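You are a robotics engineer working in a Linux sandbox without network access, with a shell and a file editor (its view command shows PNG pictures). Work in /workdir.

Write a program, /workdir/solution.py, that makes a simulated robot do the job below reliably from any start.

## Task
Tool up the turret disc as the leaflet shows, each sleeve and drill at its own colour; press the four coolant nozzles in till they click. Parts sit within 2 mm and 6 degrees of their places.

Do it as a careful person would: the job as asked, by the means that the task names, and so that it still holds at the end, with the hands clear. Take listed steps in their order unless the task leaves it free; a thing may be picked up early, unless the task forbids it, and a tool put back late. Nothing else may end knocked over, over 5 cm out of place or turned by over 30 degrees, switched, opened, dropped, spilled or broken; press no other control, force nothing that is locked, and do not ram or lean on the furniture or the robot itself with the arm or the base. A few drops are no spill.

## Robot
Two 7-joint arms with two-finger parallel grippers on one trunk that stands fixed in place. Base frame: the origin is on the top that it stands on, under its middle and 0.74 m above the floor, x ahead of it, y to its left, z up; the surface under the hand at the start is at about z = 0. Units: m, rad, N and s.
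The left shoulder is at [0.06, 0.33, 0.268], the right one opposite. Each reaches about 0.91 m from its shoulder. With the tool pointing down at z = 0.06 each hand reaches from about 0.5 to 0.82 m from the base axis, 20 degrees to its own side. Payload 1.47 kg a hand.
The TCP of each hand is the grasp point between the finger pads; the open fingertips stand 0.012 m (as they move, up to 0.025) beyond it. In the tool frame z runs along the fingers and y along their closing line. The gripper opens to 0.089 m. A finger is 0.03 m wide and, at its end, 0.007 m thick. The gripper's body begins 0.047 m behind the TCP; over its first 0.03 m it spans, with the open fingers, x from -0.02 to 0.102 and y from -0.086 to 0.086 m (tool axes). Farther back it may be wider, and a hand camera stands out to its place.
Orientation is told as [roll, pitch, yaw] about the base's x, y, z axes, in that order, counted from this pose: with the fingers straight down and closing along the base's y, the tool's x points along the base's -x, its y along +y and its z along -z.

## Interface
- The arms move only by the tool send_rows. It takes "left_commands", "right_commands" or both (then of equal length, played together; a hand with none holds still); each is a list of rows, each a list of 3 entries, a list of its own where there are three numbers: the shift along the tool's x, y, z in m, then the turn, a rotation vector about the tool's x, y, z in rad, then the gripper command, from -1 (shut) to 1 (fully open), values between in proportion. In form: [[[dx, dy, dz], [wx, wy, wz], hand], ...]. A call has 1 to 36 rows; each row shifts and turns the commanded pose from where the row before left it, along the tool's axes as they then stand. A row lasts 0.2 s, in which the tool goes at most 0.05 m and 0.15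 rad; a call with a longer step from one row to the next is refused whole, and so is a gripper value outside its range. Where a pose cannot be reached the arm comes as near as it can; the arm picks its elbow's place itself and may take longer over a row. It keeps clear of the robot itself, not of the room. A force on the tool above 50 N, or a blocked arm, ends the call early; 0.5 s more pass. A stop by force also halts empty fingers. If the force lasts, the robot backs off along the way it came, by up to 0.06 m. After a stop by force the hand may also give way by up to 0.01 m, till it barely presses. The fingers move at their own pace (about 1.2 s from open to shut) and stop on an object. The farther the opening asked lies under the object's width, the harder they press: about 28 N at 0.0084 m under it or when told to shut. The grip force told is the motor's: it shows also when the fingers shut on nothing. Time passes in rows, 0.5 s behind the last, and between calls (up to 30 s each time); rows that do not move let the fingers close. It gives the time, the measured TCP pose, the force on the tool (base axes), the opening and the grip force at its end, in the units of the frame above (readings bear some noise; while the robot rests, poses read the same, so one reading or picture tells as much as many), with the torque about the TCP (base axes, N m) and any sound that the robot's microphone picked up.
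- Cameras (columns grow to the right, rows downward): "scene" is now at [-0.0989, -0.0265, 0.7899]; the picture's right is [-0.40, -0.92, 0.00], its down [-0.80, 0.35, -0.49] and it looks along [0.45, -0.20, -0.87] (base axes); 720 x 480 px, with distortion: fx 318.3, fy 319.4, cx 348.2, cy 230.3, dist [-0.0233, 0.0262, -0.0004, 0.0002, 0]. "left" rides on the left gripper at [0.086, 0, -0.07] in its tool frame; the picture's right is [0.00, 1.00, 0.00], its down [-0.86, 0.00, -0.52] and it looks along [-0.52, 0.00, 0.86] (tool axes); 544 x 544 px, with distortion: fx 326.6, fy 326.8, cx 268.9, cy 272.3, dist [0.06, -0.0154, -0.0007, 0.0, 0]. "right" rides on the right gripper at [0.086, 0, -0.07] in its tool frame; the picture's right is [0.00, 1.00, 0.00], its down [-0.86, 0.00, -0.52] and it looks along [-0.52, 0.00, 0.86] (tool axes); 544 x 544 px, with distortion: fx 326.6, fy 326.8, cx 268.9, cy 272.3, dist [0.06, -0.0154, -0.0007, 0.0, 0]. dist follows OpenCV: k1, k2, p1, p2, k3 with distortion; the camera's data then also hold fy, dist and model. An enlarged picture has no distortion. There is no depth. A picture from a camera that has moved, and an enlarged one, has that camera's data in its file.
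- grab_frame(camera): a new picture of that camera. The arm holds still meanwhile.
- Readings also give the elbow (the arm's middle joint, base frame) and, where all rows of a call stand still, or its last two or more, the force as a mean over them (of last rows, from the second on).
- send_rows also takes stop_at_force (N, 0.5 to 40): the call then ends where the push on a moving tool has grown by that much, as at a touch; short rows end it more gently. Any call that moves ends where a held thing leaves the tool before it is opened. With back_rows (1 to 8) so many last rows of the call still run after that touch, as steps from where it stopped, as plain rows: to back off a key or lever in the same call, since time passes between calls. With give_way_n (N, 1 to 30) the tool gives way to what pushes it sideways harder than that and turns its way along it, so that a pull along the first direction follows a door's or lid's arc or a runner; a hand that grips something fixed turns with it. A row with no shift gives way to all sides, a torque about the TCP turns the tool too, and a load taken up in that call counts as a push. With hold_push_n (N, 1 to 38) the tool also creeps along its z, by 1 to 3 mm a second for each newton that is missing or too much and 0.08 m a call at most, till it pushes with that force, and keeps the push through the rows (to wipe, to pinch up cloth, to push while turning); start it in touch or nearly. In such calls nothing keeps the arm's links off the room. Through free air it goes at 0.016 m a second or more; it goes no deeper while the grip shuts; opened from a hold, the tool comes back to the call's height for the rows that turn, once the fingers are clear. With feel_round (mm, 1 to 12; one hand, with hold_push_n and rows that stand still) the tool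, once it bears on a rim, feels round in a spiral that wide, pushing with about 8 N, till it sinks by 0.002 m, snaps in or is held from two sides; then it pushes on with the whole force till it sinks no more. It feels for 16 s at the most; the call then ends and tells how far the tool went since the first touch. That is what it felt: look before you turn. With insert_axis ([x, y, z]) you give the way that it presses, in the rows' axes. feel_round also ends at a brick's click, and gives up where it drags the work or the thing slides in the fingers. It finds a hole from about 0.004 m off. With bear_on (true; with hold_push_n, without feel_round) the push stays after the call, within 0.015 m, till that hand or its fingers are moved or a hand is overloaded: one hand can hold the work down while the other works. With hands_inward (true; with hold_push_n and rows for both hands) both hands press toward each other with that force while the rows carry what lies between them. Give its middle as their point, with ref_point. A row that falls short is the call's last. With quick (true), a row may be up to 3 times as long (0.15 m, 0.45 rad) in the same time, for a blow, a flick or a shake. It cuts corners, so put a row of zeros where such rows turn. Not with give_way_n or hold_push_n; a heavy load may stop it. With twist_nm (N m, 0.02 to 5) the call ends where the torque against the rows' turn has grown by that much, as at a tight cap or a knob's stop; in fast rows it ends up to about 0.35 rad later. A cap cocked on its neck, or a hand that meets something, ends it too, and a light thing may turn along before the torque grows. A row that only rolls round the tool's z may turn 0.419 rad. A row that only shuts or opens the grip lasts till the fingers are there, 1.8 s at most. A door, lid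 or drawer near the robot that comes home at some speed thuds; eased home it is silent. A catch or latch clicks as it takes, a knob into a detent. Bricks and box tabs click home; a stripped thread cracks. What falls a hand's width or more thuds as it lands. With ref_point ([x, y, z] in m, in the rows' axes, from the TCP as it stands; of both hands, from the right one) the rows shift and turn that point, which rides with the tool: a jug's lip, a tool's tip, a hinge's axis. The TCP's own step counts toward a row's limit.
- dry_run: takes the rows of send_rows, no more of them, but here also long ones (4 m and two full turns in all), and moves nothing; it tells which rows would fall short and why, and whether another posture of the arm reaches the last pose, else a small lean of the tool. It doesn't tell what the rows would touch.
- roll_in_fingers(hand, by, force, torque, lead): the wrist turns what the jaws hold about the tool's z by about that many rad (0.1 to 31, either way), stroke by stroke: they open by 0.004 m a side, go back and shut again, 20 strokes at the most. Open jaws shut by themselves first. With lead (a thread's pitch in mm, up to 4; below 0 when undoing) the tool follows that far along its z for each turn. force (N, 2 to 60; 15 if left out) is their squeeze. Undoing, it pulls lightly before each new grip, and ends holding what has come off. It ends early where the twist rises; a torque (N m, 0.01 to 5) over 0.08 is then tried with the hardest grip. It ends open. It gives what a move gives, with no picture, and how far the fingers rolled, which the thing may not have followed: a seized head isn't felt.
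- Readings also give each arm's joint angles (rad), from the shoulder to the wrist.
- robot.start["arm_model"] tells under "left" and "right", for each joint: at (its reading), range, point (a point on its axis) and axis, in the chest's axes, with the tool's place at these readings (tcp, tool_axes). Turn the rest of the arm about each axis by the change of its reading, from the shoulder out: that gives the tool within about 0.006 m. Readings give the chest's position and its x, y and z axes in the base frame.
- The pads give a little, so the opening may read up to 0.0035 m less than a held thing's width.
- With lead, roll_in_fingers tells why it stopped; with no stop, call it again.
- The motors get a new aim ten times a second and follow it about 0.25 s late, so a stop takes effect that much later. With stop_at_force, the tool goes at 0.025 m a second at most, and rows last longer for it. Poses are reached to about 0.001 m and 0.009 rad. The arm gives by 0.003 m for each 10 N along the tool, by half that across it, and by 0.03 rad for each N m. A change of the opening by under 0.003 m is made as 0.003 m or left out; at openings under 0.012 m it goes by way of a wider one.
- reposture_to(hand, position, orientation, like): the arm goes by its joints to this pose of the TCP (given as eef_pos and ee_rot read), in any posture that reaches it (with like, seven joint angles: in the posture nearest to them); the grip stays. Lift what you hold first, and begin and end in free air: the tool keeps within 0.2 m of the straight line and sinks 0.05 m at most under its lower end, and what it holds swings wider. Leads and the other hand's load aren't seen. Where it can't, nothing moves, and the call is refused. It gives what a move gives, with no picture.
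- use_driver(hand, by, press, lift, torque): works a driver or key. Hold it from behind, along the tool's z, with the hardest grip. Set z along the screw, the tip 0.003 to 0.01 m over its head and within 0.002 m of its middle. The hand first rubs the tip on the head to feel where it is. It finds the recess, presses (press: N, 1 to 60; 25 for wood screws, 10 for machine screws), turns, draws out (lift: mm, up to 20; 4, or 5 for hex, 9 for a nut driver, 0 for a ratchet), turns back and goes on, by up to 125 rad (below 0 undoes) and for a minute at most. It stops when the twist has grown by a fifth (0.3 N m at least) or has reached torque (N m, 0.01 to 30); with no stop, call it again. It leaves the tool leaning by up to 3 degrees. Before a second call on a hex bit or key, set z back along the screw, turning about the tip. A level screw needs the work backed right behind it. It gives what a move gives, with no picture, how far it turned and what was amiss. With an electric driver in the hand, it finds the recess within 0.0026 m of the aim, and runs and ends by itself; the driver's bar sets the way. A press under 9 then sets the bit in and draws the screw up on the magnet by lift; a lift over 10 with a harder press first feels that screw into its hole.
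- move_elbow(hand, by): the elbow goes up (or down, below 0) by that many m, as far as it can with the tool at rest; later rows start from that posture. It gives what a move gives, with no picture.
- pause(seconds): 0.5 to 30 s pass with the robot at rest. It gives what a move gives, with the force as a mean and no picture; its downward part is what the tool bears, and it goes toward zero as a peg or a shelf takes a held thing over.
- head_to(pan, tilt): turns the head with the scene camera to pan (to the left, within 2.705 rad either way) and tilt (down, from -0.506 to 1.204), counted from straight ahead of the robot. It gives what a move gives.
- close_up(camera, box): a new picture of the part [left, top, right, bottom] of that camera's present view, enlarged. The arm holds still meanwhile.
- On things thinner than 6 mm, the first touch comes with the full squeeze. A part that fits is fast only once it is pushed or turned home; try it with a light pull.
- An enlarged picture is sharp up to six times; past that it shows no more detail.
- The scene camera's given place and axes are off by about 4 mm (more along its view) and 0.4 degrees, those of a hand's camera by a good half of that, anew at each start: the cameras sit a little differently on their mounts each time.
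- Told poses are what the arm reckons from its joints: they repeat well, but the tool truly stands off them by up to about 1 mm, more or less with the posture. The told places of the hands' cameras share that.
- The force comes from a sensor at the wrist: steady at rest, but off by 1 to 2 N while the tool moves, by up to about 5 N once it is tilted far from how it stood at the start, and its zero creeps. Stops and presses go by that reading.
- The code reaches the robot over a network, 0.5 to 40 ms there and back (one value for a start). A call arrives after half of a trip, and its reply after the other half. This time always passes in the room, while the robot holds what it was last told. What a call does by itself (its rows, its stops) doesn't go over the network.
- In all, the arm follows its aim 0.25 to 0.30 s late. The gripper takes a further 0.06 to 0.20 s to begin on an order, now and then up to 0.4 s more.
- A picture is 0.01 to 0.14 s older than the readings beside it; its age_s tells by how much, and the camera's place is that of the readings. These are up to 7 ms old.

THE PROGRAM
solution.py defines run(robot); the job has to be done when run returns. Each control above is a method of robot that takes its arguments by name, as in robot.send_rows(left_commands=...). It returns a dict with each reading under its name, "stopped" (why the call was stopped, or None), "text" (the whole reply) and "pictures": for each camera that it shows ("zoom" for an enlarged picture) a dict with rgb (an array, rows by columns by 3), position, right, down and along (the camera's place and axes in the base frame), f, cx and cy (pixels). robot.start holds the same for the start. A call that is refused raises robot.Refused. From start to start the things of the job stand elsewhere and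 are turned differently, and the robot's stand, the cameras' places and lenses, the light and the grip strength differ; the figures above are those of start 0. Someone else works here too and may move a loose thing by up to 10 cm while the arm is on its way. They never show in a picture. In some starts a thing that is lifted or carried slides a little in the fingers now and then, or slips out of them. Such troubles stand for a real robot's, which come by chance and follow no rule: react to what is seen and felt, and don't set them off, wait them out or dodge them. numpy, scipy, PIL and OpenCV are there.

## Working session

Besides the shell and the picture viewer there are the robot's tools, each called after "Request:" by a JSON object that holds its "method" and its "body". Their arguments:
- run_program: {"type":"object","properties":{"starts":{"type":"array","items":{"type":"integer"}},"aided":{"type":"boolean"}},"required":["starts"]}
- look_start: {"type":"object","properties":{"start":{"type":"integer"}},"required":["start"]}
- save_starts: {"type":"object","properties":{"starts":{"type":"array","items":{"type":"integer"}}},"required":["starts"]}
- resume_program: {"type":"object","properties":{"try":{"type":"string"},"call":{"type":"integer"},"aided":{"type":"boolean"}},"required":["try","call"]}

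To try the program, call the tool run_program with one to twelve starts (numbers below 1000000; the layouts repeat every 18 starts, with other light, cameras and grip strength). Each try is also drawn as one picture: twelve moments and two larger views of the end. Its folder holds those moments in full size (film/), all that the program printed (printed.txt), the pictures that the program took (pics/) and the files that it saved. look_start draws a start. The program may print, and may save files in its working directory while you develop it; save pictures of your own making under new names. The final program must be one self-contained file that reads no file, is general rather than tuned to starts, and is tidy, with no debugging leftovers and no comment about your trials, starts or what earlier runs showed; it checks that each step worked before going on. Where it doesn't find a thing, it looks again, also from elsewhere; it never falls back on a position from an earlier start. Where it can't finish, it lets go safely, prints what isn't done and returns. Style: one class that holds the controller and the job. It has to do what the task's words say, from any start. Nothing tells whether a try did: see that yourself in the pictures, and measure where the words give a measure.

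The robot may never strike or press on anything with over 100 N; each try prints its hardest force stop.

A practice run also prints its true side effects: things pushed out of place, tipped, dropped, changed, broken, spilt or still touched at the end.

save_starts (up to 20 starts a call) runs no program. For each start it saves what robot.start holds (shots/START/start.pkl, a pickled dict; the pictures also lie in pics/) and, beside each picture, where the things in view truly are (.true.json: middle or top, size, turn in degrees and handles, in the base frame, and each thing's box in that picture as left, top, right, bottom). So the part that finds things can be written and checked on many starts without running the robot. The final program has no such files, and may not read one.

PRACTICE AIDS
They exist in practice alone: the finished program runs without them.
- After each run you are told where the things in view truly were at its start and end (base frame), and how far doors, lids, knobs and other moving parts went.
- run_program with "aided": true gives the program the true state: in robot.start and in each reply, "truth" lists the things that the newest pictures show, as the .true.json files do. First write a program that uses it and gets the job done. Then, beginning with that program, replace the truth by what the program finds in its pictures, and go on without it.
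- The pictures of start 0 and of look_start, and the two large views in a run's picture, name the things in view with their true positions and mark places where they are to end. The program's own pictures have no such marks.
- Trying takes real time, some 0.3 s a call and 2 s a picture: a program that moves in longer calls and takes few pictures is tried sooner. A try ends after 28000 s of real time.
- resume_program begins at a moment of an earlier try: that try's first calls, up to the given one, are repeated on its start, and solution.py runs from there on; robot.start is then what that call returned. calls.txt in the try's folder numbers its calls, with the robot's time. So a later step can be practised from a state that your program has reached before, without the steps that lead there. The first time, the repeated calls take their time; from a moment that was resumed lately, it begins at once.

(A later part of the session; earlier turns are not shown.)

```bash
cd /workdir && sed -n 620,1130p job.py
```

```text
    def edges_in(self, view, things, blinds=None):
        """The edges and the sides of turned sections that this view shows of the things."""
        found = []
        for thing in things:
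            eye = moved(inverse(thing.pose), view.eye[:3, 3])
            edges = [thing.shape.edges]
            for r0, z0, r1, z1 in thing.shape.turned:
                share = (r0 + (r1 - r0) * (eye[2] - z0) / (z1 - z0)) / max(np.hypot(*eye[:2]), 1e-6)
                for sign in (-1, 1) if abs(share) < 0.9 else ():
                    angle = np.arctan2(eye[1], eye[0]) + sign * np.arccos(share)
                    out = np.array([np.cos(angle), np.sin(angle)])
                    edges.append(line_edge((*out * r0, z0), (*out * r1, z1)))
            found.append(moved_edges(thing.pose, np.vstack(edges)))
        edges = np.vstack(found)
        return edges[self.unhidden(view, edges[:, :3], blinds)]

    @staticmethod
    def linearise(view, edges, pivot):
        """Where the edges lie in the picture, their normals, and how they move with a nudge about the pivot."""
        uv = project(view, edges[:, :3])
        along = project(view, edges[:, :3] + 1e-4 * edges[:, 3:]) - uv
        normal = along[:, ::-1] * (1, -1) / np.linalg.norm(along, axis=1, keepdims=True)
        local = moved(inverse(pivot), edges[:, :3])
        slopes = [(project(view, moved(pivot @ nudge(step), local)) - uv) / 1e-5 for step in 1e-5 * np.eye(6)]
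        return uv, normal, np.stack(slopes, -1)

    def scan(self, sights, pivot, span):
        """The nudge within the span that lays the edges on most contrast in their views, from coarse to fine."""
        best, span = np.zeros(6), np.array(span, float)
        while True:
            pose = pivot @ nudge(best)
            lines = [self.linearise(view, moved_edges(pose @ inverse(pivot), edges[::len(edges) // 350 + 1]), pose)
                     for view, edges in sights]
            pixels = span * np.max([np.sqrt((slopes ** 2).sum(1).mean(0)) for _, _, slopes in lines], 0)
            scale = 1.0
            while np.prod(2 * np.round(pixels / scale) + 1) > 5000:
                scale *= 1.2
            counts = np.round(pixels / scale).astype(int)
            pitch = span / np.maximum(counts, 1)
            steps = np.array(list(itertools.product(*[range(-n, n + 1) for n in counts]))) * pitch
            score = sum(edginess(sample(contrast(view.image, scale), uv + np.einsum("nij,kj->kni", slopes, steps)),
                                 normal).mean(1) for (view, _), (uv, normal, slopes) in zip(sights, lines))
            best = step_of(nudge(best) @ nudge(steps[score.argmax()]))
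            if scale == 1.0:
                return best
            span = np.where(counts > 0, np.minimum(1.6 * pitch, 0.7 * span), span)

    @staticmethod
    def offsets(view, uv, normal, window):
        """For each edge point, how far along its normal the picture has an edge, and whether it has one."""
        steps = np.arange(-window - 1, window + 1.01, 0.5)
        line = uv[:, None] + normal[:, None] * steps[:, None]
        aside = normal[:, None, ::-1] * (1, -1)
        profile = sum(sample(view.image, line + shift * aside) for shift in (-1.5, 0, 1.5)) / 3
        change = np.linalg.norm(profile[:, 2:] - profile[:, :-2], axis=2)
        before, here, after = change[:, :-2], change[:, 1:-1], change[:, 2:]
        peaks = np.where((here >= before) & (here > after), here, 0)
        index = np.arange(len(uv)), peaks.argmax(1)
        between = 0.5 * (before - after)[index] / np.minimum((before - 2 * here + after)[index], -1e-6)
        return steps[2:-2][index[1]] + 0.5 * np.clip(between, -1, 1), peaks[index] > 3.5

    def fit(self, views, things, pivot, span, doubt):
        """Moves the things as one onto their edges in the views; gives the share of edges that agree.

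        span is how far to search, doubt how far each of the six freedoms is likely to be off,
        both about the pivot.
        """
        total = np.zeros(6)
        for window in (None, 3.0, 2.0, 1.5, 1.5):
            sights = [(view, edges) for view in views if len(edges := self.edges_in(view, things)) >= 25]
            if not sights:
                return 0.0
            if window is None:
                step = self.scan(sights, pivot, span)
            else:
                rows = []
                for view, edges in sights:
                    uv, normal, slopes = self.linearise(view, edges, pivot)
                    rows.append((*self.offsets(view, uv, normal, window), np.einsum("ni,nij->nj", normal, slopes)))
                offset, found, rates = map(np.concatenate, zip(*rows))
                step, stiff = np.zeros(6), 1 / np.square(doubt)
                for _ in range(5):
                    weighted = rates.T * found / (1 + ((offset - rates @ step) / (0.3 * window)) ** 2)
                    step = np.linalg.solve(weighted @ rates + np.diag(stiff), weighted @ offset - stiff * total)
            change = pivot @ nudge(step) @ inverse(pivot)
            for thing in things:
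                thing.pose = change @ thing.pose
            total, pivot = total + step, pivot @ nudge(step)
        agree = float((found & (np.abs(offset - rates @ step) < 1.0)).mean())
        self.note("fit", things[0].name, len(offset), round(agree, 2), np.round(total * 1000, 2))
        return agree

    def group(self, fixture):
        return [fixture] + [part for part in self.parts if part.on is fixture]

    def fit_or_keep(self, view, things, pivot, span, doubt, enough):
        """Gives the agreement of a fit if that is enough; else it leaves the things as they were and gives 0."""
        before = [thing.pose for thing in things]
        agree = self.fit([view], things, pivot, span, doubt)
        if agree >= enough:
            return agree
        for thing, pose in zip(things, before):
            thing.pose = pose
        return 0.0

    def relocate(self, fixture, pose):
        change = pose @ inverse(fixture.pose)
        for thing in self.group(fixture):
            thing.pose = change @ thing.pose

    def measure(self, view, fixture, local, span=0.004, enough=FAINT):
        """Measures a fixture with all that is on it, best at a place given in its own frame."""
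        turn = 0.002 if fixture.name == "disc" and span < 0.01 else min(0.12, 8 * span)
        yaw = yaw_of(fixture.pose @ local)
        agree = self.fit_or_keep(view, self.group(fixture), fixture.pose @ local, (span, span, 0, 0, 0, turn),
                                 (2 * span, 2 * span, 0.001, 0.002, 0.002, turn), enough)
        at = fixture.pose @ local
        self.relocate(fixture, upright(*at[:3, 3], yaw if turn < 0.01 else yaw_of(at)) @ inverse(local))
        return agree

    # ------------------------------------------------------------ finding the things

    def pattern(self, name, pitch):
        """How a fixture looks from above, and the height at which to compare it."""
        half, z = {"disc": ((0.1, 0.1), HUB_TOP), "rack": ((0.07, 0.135), 0.032),
                   "block": ((0.065, 0.145), BLOCK_TOP)}.get(name, ((0.06, 0.15), 0.052))
        x, y = np.meshgrid(*[np.arange(-round(h / pitch), round(h / pitch) + 1) * pitch for h in half])
        image = np.full((*x.shape, 3), PAINT["steel" if name == "disc" else "table"], np.float32)

        def spot(centre, radius, paint):
            image[np.hypot(x - centre[0], y - centre[1]) < radius] = PAINT[paint]

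        if name == "disc":
            spot((0, 0), 0.073, "hub")
            for number in range(1, 9):
                spot(station_pose(number)[:2, 3], 0.01, "hole")
            for colour, number in COLOUR_STATIONS.items():
                spot(station_pose(number, NOZZLE_CIRCLE)[:2, 3], 0.013, colour)
        elif name in CARRIERS:
            image[(abs(x) < 0.04) & (abs(y) < 0.13)] = PAINT["carrier"]
            for slot, kind in zip(CARRIER_SLOTS, CARRIERS[name]):
                spot((0, slot), 0.017 if kind == "stopper" else 0.024, kind)
        else:
            image[(abs(x) < (0.05 if name == "rack" else 0.035)) & (abs(y) < 0.115)] = PAINT["wood"]
            for slot, colour in zip(RACK_SLOTS, SLEEVES):
                if name == "rack":
                    spot((SLEEVE_ROW, slot), 0.017, colour)
                else:
                    spot((0, slot), 0.007, "print")
        for part in self.parts:
            if part.home.name == name and part.on is not part.home and part.pose is not None:
                spot(part.slot[:2, 3], 0.025, "carrier" if name in CARRIERS else "wood")
                spot(part.slot[:2, 3], part.shape.turned[0][0], "hole")
        return cv2.GaussianBlur(colour_features(image), (0, 0), 1.0), z

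    def spot_fixture(self, view, name, near=None):
        """The best match of a fixture's colours in a wide view, anywhere or near a pose: its likeness and pose."""
        pitch = 0.006
        pattern, z = self.pattern(name, pitch)
        features = cv2.GaussianBlur(colour_features(view.rgb), (0, 0), 2.0)
        features -= np.median(features, axis=(0, 1))
        if near is None:
            middle = view.eye[:3, 3] + view.eye[:3, 2] * (z - view.eye[2, 3]) / view.eye[2, 2]
            halves, yaws = (0.54, 0.54), np.arange(0, 2 * PI, PI / 30)
        else:
            middle = np.r_[near[:2, 3], z]
            halves, yaws = (0.2, 0.28), yaw_of(near) + np.arange(-10, 11) * PI / 30
        grid = np.stack(np.meshgrid(*[np.arange(-half, half, pitch) for half in halves], [0.0]), -1)[:, :, 0]
        best = (-1.0, None)
        for yaw in yaws:
            plane = upright(*middle, yaw)
            uv = project(view, moved(plane, grid)).astype(np.float32)
            above = cv2.remap(features, uv[..., 0], uv[..., 1], cv2.INTER_LINEAR)
            above += np.random.default_rng(0).normal(0, 0.04, above.shape).astype(np.float32)
            _, likeness, _, (column, line) = cv2.minMaxLoc(cv2.matchTemplate(above, pattern, cv2.TM_CCOEFF_NORMED))
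            if likeness > best[0]:
                x, y, _ = moved(plane, grid[line + pattern.shape[0] // 2, column + pattern.shape[1] // 2])
                best = (likeness, upright(x, y, 0, yaw))
        return best

    def spot_leaflet(self, views):
        """The leaflet's pose, from its eight drawings; it faces the robot from behind the disc."""
        across, up = (g.ravel() for g in np.meshgrid(np.linspace(-0.2, 0.2, 33), np.linspace(0.03, 0.85, 19)))
        inked = np.hypot((across % 0.102 - 0.051) / 0.046, np.minimum(abs(up - 0.2), abs(up - 0.64)) / 0.135) < 1
        ink = inked * np.where((across > 0) & (up < 0.4) | (across < -0.1) & (up > 0.4), 1.0, 0.55)
        face = np.c_[across, -0.094 + 0.15 * up, 0.262 * up]
        shades = [cv2.GaussianBlur(colour_features(view.rgb)[..., 0], (0, 0), 3.0) for view in views]

        def likeness(poses):
            cloud = np.array([moved(pose, face) for pose in poses])
            scores = []
            for view, shade in zip(views, shades):
                uv = project(view, cloud)
                seen = ((uv > 0) & (uv < len(shade))).all(2) & (uv[..., 1] < 0.6 * len(shade))
                count = np.maximum(seen.sum(1, keepdims=True), 1)
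                a, b = ((dark - (dark * seen).sum(1, keepdims=True) / count) * seen
                        for dark in (-sample(shade, uv)[..., 0], ink))
                scores.append((a * b).sum(1) / np.sqrt((a * a).sum(1) * (b * b).sum(1) + 1e-6) * seen.mean(1) ** 0.5)
            return np.max(scores, 0)

        best = self.fixtures["disc"].pose @ upright(-0.26, 0, 0, PI / 2)
        for shift, turn, count in ((0.18, 0.5, 9), (0.02, 0.06, 4)):
            shifts = np.linspace(-shift, shift, 2 * count + 1)
            poses = [best @ upright(x, y, 0, yaw)
                     for x, y, yaw in itertools.product(shifts, shifts[2:-2], np.linspace(-turn, turn, 9))]
            scores = likeness(poses)
            best = poses[scores.argmax()]
        return scores.max(), best

    def stock(self, name, pose):
        """Enters a fixture with the parts that it holds."""
        fixture = self.fixtures[name] = Record(name=name, shape=self.shapes[name], pose=pose, inspected=False, draws=0)
        slots = []
        if name in CARRIERS:
            slots = [(kind, upright(0, y, CARRIER_TOP)) for kind, y in zip(CARRIERS[name], CARRIER_SLOTS)]
        elif name == "rack":
            slots = [("nozzle", upright(NOZZLE_ROW, y, RACK_TOP)) for y in RACK_SLOTS]
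            slots += [(colour + " sleeve", upright(SLEEVE_ROW, y, RACK_TOP)) for colour, y in zip(SLEEVES, RACK_SLOTS)]
        elif name == "block":
            slots = [("green drill", upright(0, y, DRILL_FOOT)) for y in RACK_SLOTS]
        self.parts += [Record(name=kind, shape=self.shapes[kind], pose=pose @ slot, on=fixture, home=fixture, slot=slot,
                              seat=None, last=None, grip=None, failed=[], laid=[], graze=0.0) for kind, slot in slots]

    def find_free_spots(self, views):
        """Places where the views show bare table all round, the nearest to the disc first."""
        patch = np.vstack([level(polygon(radius, int(radius * 1500) + 1), 0) for radius in np.arange(0, 0.085, 0.004)])
        disc, spots = self.fixtures["disc"].pose, []
        grid = [moved(disc, (x, y, 0)) for x, y in itertools.product(np.arange(-0.6, 0.61, 0.04), repeat=2)]
        for view in views:
            features = cv2.GaussianBlur(colour_features(view.rgb), (0, 0), 1.5)
            marks = np.abs(features - cv2.GaussianBlur(features, (0, 0), 4.0)).max(2, keepdims=True)
            table = np.median(features, axis=(0, 1))
            for spot in grid:
                uv = project(view, spot + patch)[None]
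                if (uv.min() > 0 and uv.max() < len(marks) and sample(marks, uv).max() < 0.035
                        and np.abs(sample(features, uv) - table).mean((0, 1)).max() < 0.15):
                    spots.append(spot)
        for spot in sorted(spots, key=lambda spot: np.linalg.norm(spot - disc[:3, 3])):
            handy = 0.3 < min(self.polar(frame(spot), hand)[1] for hand in HANDS) < 0.56 and np.hypot(*spot[:2]) > 0.25
            if handy and all(np.linalg.norm(spot - other) > 0.1 for other in self.free_spots):
                self.free_spots.append(spot)

    def survey_views(self):
        """Wide views from above: first where the hands work, then farther round."""
        stops = [("left", -0.6, 0.42), ("right", -0.9, 0.42), ("right", -0.1, 0.42), ("right", 0.7, 0.42),
                 ("right", 0.5, 0.25), ("right", -0.4, 0.25), ("right", 0.2, 0.52), ("left", -1.0, 0.3),
                 ("left", 0.1, 0.42), ("left", 0.9, 0.42)]
        for hand, bearing, distance in stops:
            self.switch(hand)
            self.rise()
            self.follow(self.sweep([self.polar_now(), np.array([bearing, distance, 0.46, PI / 2, 0.2, 0])]))
            yield self.look()

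    def survey(self):
        names = ["disc", *RACKS]
        best, views = {name: (0.0, None) for name in names}, []
        for view in self.survey_views():
            views.append(view)
            for name in names:
                found = self.spot_fixture(view, name)
                self.note("spot", name, round(found[0], 2), np.round(step_of(found[1]), 3)[[0, 1, 5]])
                best[name] = max(best[name], found, key=lambda match: match[0])
            if len(views) >= 4 and min(likeness for likeness, _ in best.values()) > 0.7:
                break
        missing = [name for name in names if best[name][0] < 0.55]
        if missing:
            raise Lost("these were not found: " + ", ".join(missing))
        for name in names:
            self.stock(name, best[name][1])
        likeness, pose = self.spot_leaflet(views)
        self.note("leaflet", likeness, np.round(step_of(pose), 3))
        if likeness > 0.3:
            self.stock("leaflet", pose)
        self.find_free_spots(views)
        self.note("free", np.round(self.free_spots, 2).tolist())
        self.switch(self.hands()[0])

    def view_from(self, point, distance, yaw):
        """Brings the camera about to face a point, with that yaw of the tool; gives whether that could be had."""
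        axes = tool_axes(yaw, 0)
        place = self.polar(frame(point - axes @ moved(self.mount[self.hand], (0, -0.1 * distance, distance)), axes))
        place[1] += np.clip(np.clip(place[1], 0.21, 0.64) - place[1], -0.06, 0.1)
        goal = self.from_polar(place)
        return (0.25 < place[3] < 2 * PI - 0.25 and place[1] > 0.18 and self.posture(goal)[0] < 0.635
                and self.clearance([goal], self.outline(self.width(), self.held, self.in_hand)) > 0.02
                and self.try_travel(goal))

    def sightings(self, fixture):
        """Measurements of a fixture from side after side, best across its length: agreement, pose and view.

        A rack that was measured before, or that is not seen at once, may have been moved, so
        it is also looked for by its colours.
        """
        top, known = upright(z=fixture.shape.top), fixture.pose
        half_x, half_y = np.add(fixture.shape.half, 0.025)
        corners = level(rectangle(-half_x, half_x, -half_y, half_y), fixture.shape.top)
        across, bearing = yaw_of(known), self.polar(known)[0]
        doubtful = fixture.inspected
        for yaw in sorted((across + turn for turn in np.arange(8) * PI / 4),
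                          key=lambda yaw: 3 * abs(np.sin(yaw - across)) - np.cos(yaw - bearing)):
            if not self.view_from(moved(known, top[:3, 3]), 0.32, yaw):
                continue
            guesses, found = [known], []
            if doubtful:
                guesses.append(self.spot_fixture(self.look(), fixture.name, known)[1])
                self.note("respot", fixture.name, np.round(step_of(inverse(guesses[0]) @ guesses[1]), 3))
            for guess in guesses:
                self.relocate(fixture, guess)
                view = self.look(moved(guess, corners))
                found.append((self.measure(view, fixture, top, 0.02), fixture.pose, view))
            self.relocate(fixture, known)
            yield max(found, key=lambda match: match[0])
            doubtful = True

    def inspect(self, fixture):
        """Takes the first clear sighting of a fixture, or else the best one; gives whether there was any."""
        known, faint = fixture.pose, []

        def adopted(pose, view):
            self.relocate(fixture, pose)
            if self.tell_colours(view, fixture):
                fixture.inspected = True
                return True
            self.relocate(fixture, known)
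            return False

        for agree, pose, view in self.sightings(fixture):
            if agree > CLEAR and adopted(pose, view):
                return True
            faint += [(agree, pose, view)] * (agree > 0)
        return any(adopted(pose, view) for _, pose, view in sorted(faint, key=lambda match: -match[0]))

    def examine(self, fixture):
        for hand in self.hands():
            self.use(hand)
            if self.inspect(fixture):
                return
        raise Trouble(f"the {fixture.name} could not be measured")

    def tell_colours(self, view, fixture):
        kind = {"rack": "sleeve", "block": "drill"}.get(fixture.name)
        if not kind or fixture.inspected:
            return True
        parts = [part for part in self.group(fixture) if part.name.endswith(kind)]
        features = colour_features(view.rgb)
        bright = features[features[..., 0] > np.percentile(features[..., 0], 70)]
        grey = np.median(bright[:, 1:], axis=0)
        misfit = []
        for part in parts:
            spots = level(polygon(0.013, 12), FLANGE)
            if kind == "drill":
                toward = moved(inverse(part.pose), view.eye[:3, 3])[:2]
                spots = np.array([(*toward * 0.0065 / np.linalg.norm(toward), z) for z in (0.042, 0.043, 0.044)])
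            tint = np.median(sample(features, project(view, moved(part.pose, spots))), axis=0)[1:] - grey
            wanted = np.array([colour_features(PAINT[colour])[1:] for colour in DRILLS])
            misfit.append(np.abs(wrapped(np.arctan2(*wanted.T) - np.arctan2(*tint))))
        order = linear_sum_assignment(misfit)[1]
        self.note("colours", np.round(misfit, 2).tolist())
        if np.array(misfit)[range(len(parts)), order].max() > 0.6:
            return False
        for part, index in zip(parts, order):
            part.name = f"{list(DRILLS)[index]} {kind}"
            part.shape = self.shapes[part.name]
        return True

    def calibrate(self):
        """Finds how the camera sits on the hand, from views of the disc with the wrist turned."""
        disc = self.fixtures["disc"]
        top = upright(z=HUB_TOP)
        if not self.inspect(disc):
            raise Trouble("the disc could not be measured")
        marks = level(np.vstack([polygon(0.09, 8), polygon(0.045, 4)]), HUB_TOP)
        centre = self.polar(disc.pose)
        records = []
        for height, twist, tilt in ((0.30, 0.6, 0.3), (0.19, 0.6, 0), (0.19, 2.3, 0), (0.19, 4.0, 0), (0.19, 5.7, 0),
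                                    (0.30, 5.7, 0), (0.30, 4.0, 0.3), (0.30, 2.3, 0)):
            goal = self.from_polar((centre[0], min(centre[1], 0.6), height, twist, tilt, 0))
            if self.clearance([goal], self.outline(self.width())) < 0.02 or not self.try_travel(goal):
                continue
            view = self.look(self.around(disc.pose @ top, 0.11))
            things = self.group(disc)
            before = [thing.pose for thing in things]
            if self.fit([view], things, disc.pose @ top, (0.008, 0.008, 0, 0, 0, 0.03), [0.01] * 3 + [0.03] * 3) > 0.4:
                shown = marks[self.unhidden(view, moved(disc.pose, marks))]
                records.append((view, shown, project(view, moved(disc.pose, shown))))
            for thing, pose in zip(things, before):
                thing.pose = pose
        if len(records) < 3:
            raise Trouble("the camera could not be calibrated")
        mount = self.mount[self.hand]
        doubt = np.array([0.002] * 3 + [0.005] * 3 + [0.02, 0.02, 0.0006, 0.002, 0.002, 0.1])

        def misfit(x):
            errors = [x / doubt]
            for view, shown, uv in records:
                view.eye = view.tool @ mount @ nudge(x[:6])
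                errors.append((project(view, moved(pose @ nudge(x[6:]), shown)) - uv).ravel() / view.f / 0.002)
            return np.concatenate(errors)

        pose = upright(*disc.pose[:2, 3], 0, yaw_of(disc.pose))
        result = least_squares(misfit, np.zeros(12), x_scale=doubt)
        self.note("calibrated", len(records), np.round(result.x * 1000, 2), np.round(result.fun[12:].std(), 3))
        self.mount[self.hand] = mount @ nudge(result.x[:6])
        self.relocate(disc, pose @ nudge(result.x[6:] * (1, 1, 1, 0, 0, 1)))
        self.calibrated.add(self.hand)

    # ------------------------------------------------------------ finding a part that fell

    def templates(self, shape, pitch):
        """A part's edges from all sides: its turn before the camera, and rows of direction, row and column."""
        view = Record(eye=frame((0, 0, 2), DOWN), f=0.3 / pitch, centre=np.full(2, 200.0), rgb=np.zeros((400, 400)),
                      tool=upright(z=3), opening=0)
        blind = Record(shape=shape, pose=None)
        step = min(2.2 * pitch / np.linalg.norm(shape.edges[:, :3] - shape.middle, axis=1).max(), 0.25)
        for polar in np.arange(0.1, PI, 0.22):
            for azimuth in np.linspace(0, 2 * PI, int(26 * np.sin(polar)) + 1 if shape.keyed else 1, endpoint=False):
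                turn = Rotation.from_euler("zy", [azimuth, polar])
                blind.pose = view.eye @ frame((0, 0, 0.3), turn.as_matrix()) @ frame(-shape.middle)
                uv, normal, _ = self.linearise(view, self.edges_in(view, [blind], [blind]), blind.pose)
                angles = np.arctan2(normal[:, 1], normal[:, 0])
                _, keep = np.unique(np.round(np.c_[uv / 2.5, angles % PI / 0.8]), axis=0, return_index=True)
                for roll in np.arange(0, 2 * PI, step):
                    points = (uv[keep] - view.centre) @ (1, 1j) * np.exp(1j * roll)
                    pixels = np.round(np.c_[(angles[keep] + roll) * 8 / PI, points.imag, points.real]).astype(int)
                    yield polar, Rotation.from_euler("z", roll) * turn, pixels

    def unexplained(self, view, normals, reach):
        """For each normal, a mask of the pixels that are not within reach of such an edge of a known thing."""
        uv, across, _ = self.linearise(view, self.edges_in(view, self.known_things()), np.eye(4))
        masks = []
        for normal in normals:
            mask = np.ones(view.rgb.shape[:2], np.uint8)
            columns, lines = uv[np.abs(across @ normal) > 0.9].round().astype(int).T
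            mask[lines, columns] = 0
            masks.append((cv2.distanceTransform(mask, cv2.DIST_L2, 3) > reach).astype(np.float32))
        return masks

    def guesses(self, view, part, point):
        """Poses near a point at which the part's edges match the view, the best few for each way it may lean."""
        pitch = 0.001 if part.shape.grips[0].width < 0.02 else 0.002
        size, margin = int(0.12 / pitch), 36
        reach = (np.arange(size + 2 * margin) - margin - size // 2) * pitch
        grid = np.stack(np.meshgrid(reach, reach, [0.0]), -1)[:, :, 0]
        eye = view.eye[:3, 3]
        normals = [np.array([np.cos(angle), np.sin(angle)]) for angle in np.arange(8) * PI / 8]
        unknown = self.unexplained(view, normals, 4.5 * view.f * pitch)
        axes = Rotation.align_vectors([point - eye], [view.eye[:3, 2]])[0].as_matrix() @ view.eye[:3, :3]
        planes = [frame(eye + axes[:, 2] * (point[2] + rise - eye[2]) / axes[2, 2], axes) for rise in (-0.03, 0, 0.035)]
        smooth = cv2.GaussianBlur(view.image, (0, 0), 1.2 * view.f * pitch)
        maps = np.zeros((8, len(planes), *grid.shape[:2]), np.uint16)
        for depth, plane in enumerate(planes):
            uv = project(view, moved(plane, grid))
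            products = contrast(sample(smooth, uv), 1.0)
            for way, normal in enumerate(normals):
                edges = cv2.dilate(edginess(products * sample(unknown[way], uv), normal), np.ones((3, 3)))
                maps[way, depth] = 200 * cv2.GaussianBlur(edges, (0, 0), 0.8)
        matches = {}
        for polar, turn, pixels in self.templates(part.shape, pitch):
            score = sum(maps[way % 8, :, y:y + size, x:x + size] for way, y, x in pixels + (0, margin, margin))
            depth, y, x = np.unravel_index(score.argmax(), score.shape)
            centre = moved(planes[depth], grid[y + margin, x + margin])
            excess = (score.max() / 200 - 0.3 * len(pixels)) / len(pixels) ** 0.5
            matches.setdefault(polar, []).append((excess, centre, turn))
        poses = []
        for group in matches.values():
            kept = []
            for score, centre, turn in sorted(group, key=lambda match: -match[0]):
                if score < 0.5 or len(kept) == 3:
                    break
                if all(np.linalg.norm(centre - c) > 0.04 or (turn * t.inv()).magnitude() > 0.5 for c, t in kept):
                    kept.append((centre, turn))
                    aside = Rotation.align_vectors([centre - eye], [axes[:, 2]])[0].as_matrix()
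                    poses.append(frame(centre, aside @ axes @ turn.as_matrix()) @ frame(-part.shape.middle))
        return poses

    def rests(self, part):
        """Whether a loose part, at its pose, touches something and is inside nothing."""
        shape, rim = part.shape, part.shape.sunk - part.shape.stem
        cores = np.array([solid.mean(0) for solid in shape.solids])
        return (self.clearance([part.pose], cores[cores[:, 2] > rim], [part]) > -0.001
                and self.clearance([part.pose], shape.corners[shape.corners[:, 2] >= rim], [part]) > -0.004
                and self.clearance([part.pose], shape.corners, [part]) < 0.004)

    def settle(self, views, part, pose):
        """Fits a loose part from a guess made in the first view; gives the evidence, the agreement and the pose."""
        part.pose, shape = pose, part.shape
        along = Rotation.align_vectors([moved(pose, shape.middle) - views[0].eye[:3, 3]], [(0, 0, 1)])[0].as_matrix()
        for seen, span in ((views[:1], (0.002, 0.002, 0.02, 0.15, 0.15, 0.1)),
                           (views, (0.001, 0.001, 0.03, 0.1, 0.1, 0))):
            pivot = frame(moved(part.pose, shape.middle), along)
            agree = self.fit(seen, [part], pivot, span, (0.003, 0.003, 0.03, 0.2, 0.2, 0.2))
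            if agree < 0.3:
                break
        shown = sum(len(self.edges_in(view, [part])) for view in views) / len(views) / len(shape.edges)
        pose, rests = part.pose, self.rests(part)
        if rests and agree > 0.4:
            agree = np.mean([self.agreement(view, part, pose) for view in views])
        part.pose = None
        return (agree - 0.35) * shown * rests, agree, pose

    def agreement(self, view, part, pose):
        """How well a view shows a lost part at a pose, give or take what the camera's place may be off."""
        part.pose = pose
        agree = self.fit([view], [part], frame(moved(pose, part.shape.middle)), (0.0015, 0.0015, 0.0015, 0, 0, 0),
                         (0.001, 0.001, 0.001, 0.005, 0.005, 0.005))
        part.pose = None
        return agree

    def views_of(self, point, half, turn):
        """Enlarged pictures of a place from two sides, as far as the hand can have them."""
```

```bash
cd /workdir && sed -n 1130,1500p job.py
```

```text
        """Enlarged pictures of a place from two sides, as far as the hand can have them."""
        views = []
        for yaw in self.polar(frame(point))[0] + turn + np.array([2, 6, 1, 5, 3, 7, 0, 4]) * PI / 4:
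            if (len(views) < 2 and all(abs(wrapped(yaw - yaw_of(view.tool))) > 1.3 for view in views)
                    and self.view_from(point, 0.3, yaw)):
                views.append(self.look(self.around(frame(point), half)))
        return views

    def spot_part(self, part, place):
        """The part's pose if it lies near that place and new views bear that out."""
        over_disc = np.linalg.norm(place - self.fixtures["disc"].pose[:2, 3]) < 0.12
        point = np.r_[place, 0.11 if over_disc else 0.05]
        self.unwind()
        views = self.views_of(point, 0.115, 0)
        if len(views) < 2:
            return None
        seats = [fixture.pose @ local for fixture, local in ((part.home, part.slot), (self.fixtures["disc"], part.seat))
                 if local is not None and np.linalg.norm((fixture.pose @ local)[:2, 3] - place) < 0.07]
        for seat in seats:
            if not part.shape.keyed and all(self.agreement(view, part, seat) > 0.6 for view in views):
                return seat
        found = [self.settle(views, part, pose) for pose in (part.last, *seats)]
        if not any(evidence > 0.2 and agree > 0.78 for evidence, agree, _ in found):
            found += [self.settle(order, part, pose)
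                      for order in (views, views[::-1]) for pose in self.guesses(order[0], part, point)]
        evidence, agree, pose = max(found, key=lambda match: match[0])
        self.note("spotted", part.name, np.round(point, 3), round(evidence, 2), round(agree, 2), np.round(step_of(pose), 3))
        if evidence < 0.08:
            return None
        middle = pose @ frame(part.shape.middle)
        views = self.views_of(middle[:3, 3], 0.07, PI / 4)
        if len(views) < 2:
            return None
        turns = [(0, 0, 0), (PI, 0, 0), *0.25 * np.eye(3)[:2], *-0.25 * np.eye(3)[:2]]
        turns += [(0, 0, turn) for turn in np.arange(1, 8) * PI / 4 if part.shape.keyed]
        found = [self.settle(views, part, middle @ nudge([0, 0, 0, *turn]) @ frame(-part.shape.middle))
                 for turn in turns]
        evidence, agree, pose = max(found, key=lambda match: match[0])
        self.note("confirmed", round(evidence, 2), round(agree, 2), np.round(step_of(pose), 3), round(pose[2, 2], 2))
        return pose if evidence > 0.12 and agree > 0.6 else None

    @staticmethod
    def search_places(part):
        """Where a part was last known, then its slot, then places farther and farther round."""
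        last = part.last[:2, 3]
        yield last
        slot = (part.home.pose @ part.slot)[:2, 3]
        if np.linalg.norm(slot - last) > 0.03:
            yield slot
        for shift in sorted(itertools.product(range(-3, 4), repeat=2), key=np.linalg.norm)[1:37]:
            yield last + 0.085 * np.array(shift)

    def search(self, part):
        """Looks for a part with one hand and then the other; the racks that it may lie by are measured anew."""
        self.opening[self.hand] = OPEN
        unmeasured = list(RACKS)
        for hand in sorted(self.hands(), key=lambda hand: max(self.polar(part.last, hand)[1], 0.72)):
            for place in self.search_places(part):
                for name in [n for n in unmeasured if np.linalg.norm(self.fixtures[n].pose[:2, 3] - place) < 0.2]:
                    unmeasured.remove(name)
                    self.examine(self.fixtures[name])
                self.use(hand)
                part.pose = self.spot_part(part, place)
                if part.pose is None:
                    continue
                if not part.shape.keyed:
                    part.pose = part.pose @ upright(yaw=np.arctan2(part.pose[2, 1], part.pose[2, 0]))
                slot = part.home.pose @ part.slot
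                miss = inverse(slot) @ part.pose
                if self.stands_in(part, slot) and miss[2, 3] < 0.004:
                    part.on, part.pose = part.home, slot @ upright(yaw=yaw_of(miss))
                return
        raise Lost(f"the {part.name} is nowhere to be seen")

    @staticmethod
    def stands_in(part, seat):
        miss = inverse(seat) @ part.pose
        return np.hypot(*miss[:2, 3]) < 0.0025 and miss[2, 2] > 0.995 and miss[2, 3] < part.shape.sunk - 0.001

    def lose_track(self, part):
        """Notes that a part has to be looked for before the work on it goes on."""
        part.last = self.tool() @ self.in_hand if part is self.held else part.pose
        part.pose = part.on = self.held = None

    # ------------------------------------------------------------ planning a move

    @staticmethod
    def hover_height(part):
        """How far from its grasp the hand stands to look at a part, and how far it lifts it."""
        return max(0.06, part.shape.sunk + part.shape.hold + 0.012)

    @staticmethod
    def pad_depth(part, grasps, direction):
        """How far the pads keep along a direction in the part's frame, at the least."""
        tip = fingertip(part.grip.width)
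        corners = np.array([(x, 0, z, 1) for x in (-0.015, 0.015) for z in (tip, tip - 0.04)])
        return (np.asarray(direction) @ grasps[..., :3, :] @ corners.T).min(-1)

    def shortfall(self, part, grasps):
        """How far over its seat a part has to be let go, so that the fingertips stay clear."""
        return np.maximum(part.shape.sunk - part.shape.stem + 0.0015 - self.pad_depth(part, grasps, (0, 0, 1)), 0)

    @staticmethod
    def righting_stage(part):
        """Where a fallen part is stood up: in its slot, or on the disc if flat sides set it square in the jaws."""
        return 0 if part.name in BIT_ENDS else 1

    def grasps(self, part, stage):
        """Groups of grasps, the handiest group first: the tool's poses in the part's frame, and their drawbacks.

        The part's grip is set to that of each group in turn.
        """
        shape = part.shape
        if part is self.held:
            if part.grip.stage <= stage:
                yield inverse(self.in_hand)[None], np.zeros(1)
            return
        part.grip = shape.grips[0]
        for tilts in ((0,), (0.1, -0.1), (0.2, -0.2), (0.4, -0.4)) if part.pose[2, 2] > 0.98 else ():
            turn, tilt = np.array(list(itertools.product(part.grip.turns, tilts))).T
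            grasps = np.array([frame((0, 0, shape.tips + 0.015 * abs(np.sin(b))), tool_axes(a, b))
                               for a, b in zip(turn, tilt)])
            yield backed(grasps, fingertip(part.grip.width)), 0.3 * np.abs(np.sin(turn)) * shape.keyed
        for part.grip in [grip for grip in shape.grips if stage >= max(grip.stage, self.righting_stage(part))]:
            yield self.slanted_grasps(part)

    def slanted_grasps(self, part):
        """Grasps from all round on a part that leans or lies; a light one may be taken with the very pad's edge."""
        grip, grasps, drawbacks = part.grip, [], []
        least = 0.004 if part.shape.keyed else 0.002
        spots = list(itertools.product(np.linspace(-1, 1, 7) * (0.015 - least), {least, 0.004, 0.008, 0.014}))
        for turn, tilt, roll in itertools.product(grip.turns, np.radians(np.arange(-180, 180, 9)), grip.rolls):
            axes = tool_axes(turn, tilt, roll)
            closing, pointing = part.pose[2, :3] @ axes[:, 1:]
            if pointing < -0.3 and abs(closing) < (0.8 if part.shape.keyed else 0.3):
                for centre, (across, deep) in itertools.product(grip.centres, spots):
                    grasps.append(frame(centre - axes @ (across, 0, fingertip(grip.width) - deep), axes))
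                    drawbacks.append(0.005 / min(0.015 - abs(across), deep))
        grasps = np.reshape(grasps, (-1, 4, 4))
        depths = (inverse(grasps)[:, 2, :3] @ part.shape.corners.T).min(1) + inverse(grasps)[:, 2, 3]
        fits = (self.pad_depth(part, grasps, grip.beyond[:3]) >= grip.beyond[3]) & (depths > -0.04)
        return grasps[fits], np.array(drawbacks)[fits]

    def twist(self, poses, hand):
        x, y = np.moveaxis(poses[..., :2, 3] - self.shoulder[hand][:2], -1, 0)
        return (yaw_of(poses) - np.arctan2(y, x)) % (2 * PI)

    def strain(self, poses, hand):
        """How ill these poses suit the arm; infinite where they cannot be had."""
        stretches, bends = self.posture([poses, raised(poses, 0.07), backed(poses, 0.07)], hand)
        most, least, bend, twist = stretches.max(0), stretches.min(0), bends.min(0), self.twist(poses, hand)
        distance, wrist = (np.linalg.norm(pose[..., :2, 3] - self.shoulder[hand][:2], axis=-1)
                           for pose in (poses, backed(poses, 0.2)))
        possible = ((most < 0.646) & (least > 0.136) & (wrist > 0.15) & (abs(twist - PI) < PI - 0.15) & (bend > 0.2)
                    & (poses[..., 2, 2] < -0.25))
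        excesses = (60 * (most - 0.62), 60 * (0.16 - least), 30 * (0.2 - wrist), abs(twist - PI) - 2.4,
                    5 * (0.4 - bend), 15 * (0.24 - distance) * np.maximum(np.cos(twist), 0))
        return np.where(possible, np.maximum(excesses, 0).sum(0) + 3 * (1 + poses[..., 2, 2]) ** 2, np.inf)

    def crowding(self, pose, part, points):
        """The want of room at a pose where the hand takes or leaves a part, and on the way there."""
        room = self.clearance([pose], points, [part]) + part.graze
        if room < 0.001:
            return np.inf
        ways = [raised] if pose[2, 2] < -0.999 else [raised, backed]
        poses = [way(pose, length) for way in ways for length in (0.015, 0.045, 0.08)]
        above = self.clearance(poses, points, [part]) + part.graze
        return np.inf if above < 0.001 else 0.002 / room + 0.003 / above

    def takes(self, part, grasps, costs, hand, points):
        """For each direction of the tool, the best of these grasps that the hand can have: (cost, grasp)."""
        if part is self.held:
            return list(zip(costs, grasps))
        poses, best = part.pose @ grasps, {}
        costs = costs + self.strain(poses, hand)
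        for failed in part.failed:
            costs[np.abs((poses - failed) * (1, 1, 1, 20)).max((1, 2)) < 0.08] = np.inf
        for index in np.argsort(costs):
            key = tuple(grasps[index, :3, :3].round(2).ravel())
            least = best.get(key, [np.inf])[0]
            if costs[index] < least and (cost := costs[index] + self.crowding(poses[index], part, points)) < least:
                best[key] = cost, grasps[index]
        return list(best.values())

    def ranked(self, part, takes, goal, hand, points):
        """Pairs of a grasp and a place of the goal, the best first."""
        pairs, queue, crowdings = [], [], {}
        for cost, grasp in takes:
            twist = self.twist(part.pose @ grasp, hand)
            places = raised(goal.places, self.shortfall(part, grasp) * (goal.stage == 1))
            puts = goal.on.pose @ places @ grasp
            swings = abs(twist - self.twist(puts, hand)) + abs(twist - self.twist(self.aim[hand], hand))
            for total, place in zip(cost + self.strain(puts, hand) + 0.05 * swings, places):
                if total < np.inf:
                    queue.append((total, len(pairs), False))
                    pairs.append((grasp, place))
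        heapq.heapify(queue)
        while queue:
            total, index, complete = heapq.heappop(queue)
            grasp, place = pairs[index]
            if complete:
                yield grasp, place
                continue
            put = raised(goal.on.pose @ place @ grasp, self.shortfall(part, grasp) * (goal.stage == 0))
            key = tuple((put.round(3) + 0.0).ravel())
            if key not in crowdings:
                crowdings[key] = self.crowding(put, part, points)
            if crowdings[key] < np.inf:
                heapq.heappush(queue, (total + crowdings[key], index, True))

    def options(self, part, goal, hand):
        """Ways for a hand to take the part to a goal, the best first: (grasp, place)."""
        for grasps, drawbacks in self.grasps(part, goal.stage) if len(goal.places) else ():
            points = np.vstack([self.outline(part.grip.gap), self.outline(part.grip.width)])
            short = self.shortfall(part, grasps) * (goal.stage < 2)
            allowed = short <= (part.shape.sunk + 0.006 if goal.stage else 0.002)
            costs = drawbacks + 50 * short + 300 * np.maximum(short - 0.7 * part.shape.sunk, 0)
            takes = self.takes(part, grasps[allowed], costs[allowed], hand, points)
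            yield from itertools.islice(self.ranked(part, takes, goal, hand, points), 10 if goal.stage < 2 else 60)

    def passable(self, part, grasp, seat):
        """Whether the working hand can go all the way with that grasp."""
        hover, put = self.hover_height(part), seat @ grasp
        poses, start = [], self.polar_now()
        if part is not self.held:
            take = part.pose @ grasp
            poses = next(self.routes(start, self.polar(backed(take, hover)), self.outline(part.grip.gap)), None)
            if not poses:
                return False
            poses, start = poses + [take, raised(take, hover)], self.polar(raised(take, hover))
        keep = range(max(len(poses) - 3, 0), len(poses))
        carried = self.outline(part.grip.width, part, inverse(grasp))
        back = next(self.routes(start, self.polar(raised(put, hover)), carried, [part]), None)
        return bool(back) and self.in_reach(poses + back + [put], [*keep, len(poses) + len(back) - 1])

    def on_table(self, part, attitudes):
        """Poses of the part at the free spots, tipped and spun like this, pointing in ways not tried before."""
        patch = np.vstack([level(polygon(radius, 24), 0.012) for radius in np.linspace(0, 0.06, 5)])
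        spots = [spot for spot in self.free_spots if self.clearance([frame(spot)], patch) > 0.005]
        poses = [upright(*spot, turn) @ nudge([0, 0, 0, 0, tip, 0]) @ upright(0, 0, -part.shape.top / 2, spin)
                 for spot in spots[:4] for turn in TURNS for tip, spin in attitudes]
        return [raised(pose, -moved(pose, part.shape.corners)[:, 2].min())
                for pose in poses if all(pose[:3, 2] @ axis < 0.95 for axis in part.laid)]

    def goals(self, part, local):
        """The stages that a part may be taken to: the disc, its slot, lying ready to be stood up, or lying anyhow."""
        shape, turns = part.shape, [upright(yaw=turn) for turn in TURNS]
        body = shape.points[shape.points[:, 2] >= shape.sunk - shape.stem] + (0, 0, 0.004)
        spins = TURNS[:1] if part.name in BIT_ENDS else TURNS[::3] if shape.keyed else TURNS
        stages = [(self.fixtures["disc"], [local] if shape.keyed else [local @ turn for turn in turns]),
                  (part.home, [part.slot @ turn for turn in turns
                               if self.clearance([part.home.pose @ part.slot @ turn], body, [part]) > 0.003]),
                  (self.table, self.on_table(part, [(-PI / 2, spin) for spin in spins])),
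                  (self.table, self.on_table(part, [(-PI / 2, PI / 2), (-PI / 2, -PI / 2), (PI, 0)]))]
        return [Record(stage=stage, on=on, places=np.array(places)) for stage, (on, places) in enumerate(stages)]

    def leads_on(self, part, pose, goal):
        """Whether a hand could take the part from that pose to the goal."""
        before = part.pose, part.grip, self.held
        part.pose, self.held = pose, None
        found = any(next(self.options(part, goal, hand), None) for hand in self.hands())
        part.pose, part.grip, self.held = before
        return found

    def plan(self, part, local):
        """The next move of a part, as near to the disc as it can be got: grasp, fixture and place on that."""
        goals, known = self.goals(part, local), {}
        onward = {1: goals[0], 2: goals[self.righting_stage(part)], 3: goals[2]}
        order = (1, 0, 2, 3) if part is self.held else (0, 1) if part.on is part.home else (0, 1, 2, 3)
        for goal, hand in itertools.product([goals[stage] for stage in order], self.hands()):
            for grasp, place in self.options(part, goal, hand):
                rest = goal.on.pose @ place
                if goal.stage == 1:
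                    rest[2, 3] = (goal.on.pose @ part.slot)[2, 3]
                key = (goal.stage, *rest[:3, 0 if part.shape.keyed else 2:].round(3).ravel())
                if key not in known:
                    known[key] = goal.stage == 0 or self.leads_on(part, rest, onward[goal.stage])
                if known[key]:
                    self.use(hand)
                    if self.passable(part, grasp, goal.on.pose @ place):
                        self.note("=====", part.name, hand, "to", goal.on.name, np.round(self.polar(part.pose @ grasp), 2),
                                  np.round(self.polar(goal.on.pose @ place @ grasp), 2), goal.stage, part.grip.width,
                                  round(float(self.shortfall(part, grasp)), 4))
                        return grasp, goal.on, place
        if part.failed or not part.graze:
            part.failed, part.graze = [], GRAZE
            raise Trouble(f"no untried grasp of the {part.name} has room")
        self.parts.sort(key=lambda other: other is part)
        raise HemmedIn(f"neither hand can move the {part.name}")

    # ------------------------------------------------------------ handling a part

    def check_pose(self, part):
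        """Measures a part anew from where the hand is about to take it; gives whether it is there."""
        shape = part.shape
        view = self.look(self.around(part.pose, 0.055, 0, shape.top))
        if not part.on:
            return self.fit_or_keep(view, [part], frame(moved(part.pose, shape.middle)), (0.002, 0.002, 0, 0, 0, 0.03),
                                    (0.002, 0.002, 0.0002, 0.01, 0.01, 0.03), 0.4)
        turn, enough = 0.1 if shape.keyed else 1e-6, CLEAR if part.last is None else FAINT
        return (self.measure(view, part.on, inverse(part.on.pose) @ part.pose, enough=enough)
                and self.fit_or_keep(view, [part], part.pose, (0.001, 0.001, 0, 0, 0, turn),
                                     (0.0005, 0.0005, 1e-5, 1e-4, 1e-4, turn), 0.3))

    def take_hold(self, part, grasp):
        """Shuts the fingers on a part where it is; gives the tool's pose there."""
        shape = part.shape
        part.failed.append(part.pose @ grasp)
        self.opening[self.hand] = part.grip.gap
        self.travel(backed(part.pose @ grasp, self.hover_height(part)))
        if not self.check_pose(part):
            part.failed.pop()
            self.lose_track(part)
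            raise Trouble(f"the {part.name} is not where it was")
        take = part.pose @ grasp
        near = backed(take, fingertip(part.grip.width) - moved(inverse(grasp), shape.corners)[:, 2].min() + 0.004)
        self.shift_to(near)
        stopped = self.send(self.straight(near, take, 0.005) + [take], stop_at_force=8)
        self.note("down", stopped, self.force(), np.round(step_of(inverse(take) @ self.tool()) * 1000, 2))
        blocked = stopped and np.linalg.norm((self.tool() - take)[:3, 3]) > 0.0025
        if not blocked:
            self.in_hand = inverse(self.tool()) @ part.pose
            self.in_hand[1, 3] -= moved(self.in_hand, part.grip.centres[0])[1]
            self.set_opening(0)
            self.note("shut", self.width(), self.force(), np.round(step_of(inverse(take) @ self.tool()) * 1000, 2))
        if blocked or abs(self.width() - part.grip.width) > 0.005:
            self.set_opening(part.grip.gap)
            self.lose_track(part)
            self.shift_to(near)
            raise Trouble(f"the fingers did not get hold of the {part.name}")
        part.failed.pop()
        return take

    def pick(self, part, grasp):
        take = self.take_hold(part, grasp)
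        self.held, part.on = part, None
        self.follow(self.straight(take, raised(take, 0.04), 0.008) + [raised(take, self.hover_height(part))])

    def headroom(self, part, shift=np.eye(4)):
        """The gap between a part's way up from its slot and the disc with the bits that are to stand out from it."""
        disc = self.fixtures["disc"]
        things = [disc] + [Record(shape=self.shapes[name], pose=disc.pose @ station_pose(HOLDER_STATIONS[name]))
                           for name in BIT_ENDS if name != part.name]
        way = [raised(shift @ part.pose, height) for height in np.arange(0.02, 0.08, 0.005)]
        return self.clearance(way, part.shape.points[part.shape.points[:, 2] >= 0], things=things)

    def draw_aside(self, part):
        """Draws a rack a little way from the disc by one of its parts, so that this part can come out."""
        rack = part.home
        outward = np.arctan2(*(part.pose - self.fixtures["disc"].pose)[1::-1, 3])
        shifts = [upright(length * np.cos(outward + turn), length * np.sin(outward + turn))
                  for length in np.arange(0.006, 0.035, 0.004) for turn in (0, 0.5, -0.5, 1, -1)]

        def merit(shift):
            room = self.clearance([shift @ rack.pose], rack.shape.edges[:, :3], self.group(rack))
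            return 3 * min(self.headroom(part, shift), 0.007) + min(room, 0.003) - 0.1 * np.linalg.norm(shift[:2, 3])

        shift = max(shifts, key=merit)
        self.note("draw aside", part.name, rack.name, self.headroom(part), shift[:2, 3], self.headroom(part, shift))
        goal = Record(stage=0, on=self.table, places=shift @ part.pose[None])
        for hand in self.hands():
            for grasp, place in self.options(part, goal, hand):
                self.use(hand)
                if self.passable(part, grasp, place):
                    take = self.take_hold(part, grasp)
                    stopped = self.send(self.straight(take, shift @ take, 0.002) + [shift @ take], stop_at_force=30)
                    self.note("drawn", stopped, self.force(), np.round((self.tool() - take)[:3, 3], 4))
                    self.relocate(rack, upright(*(self.tool() - take)[:2, 3]) @ rack.pose)
                    self.set_opening(part.grip.gap)
                    self.shift_to(raised(self.aim[self.hand], self.hover_height(part)), 0.01)
                    self.examine(rack)
```

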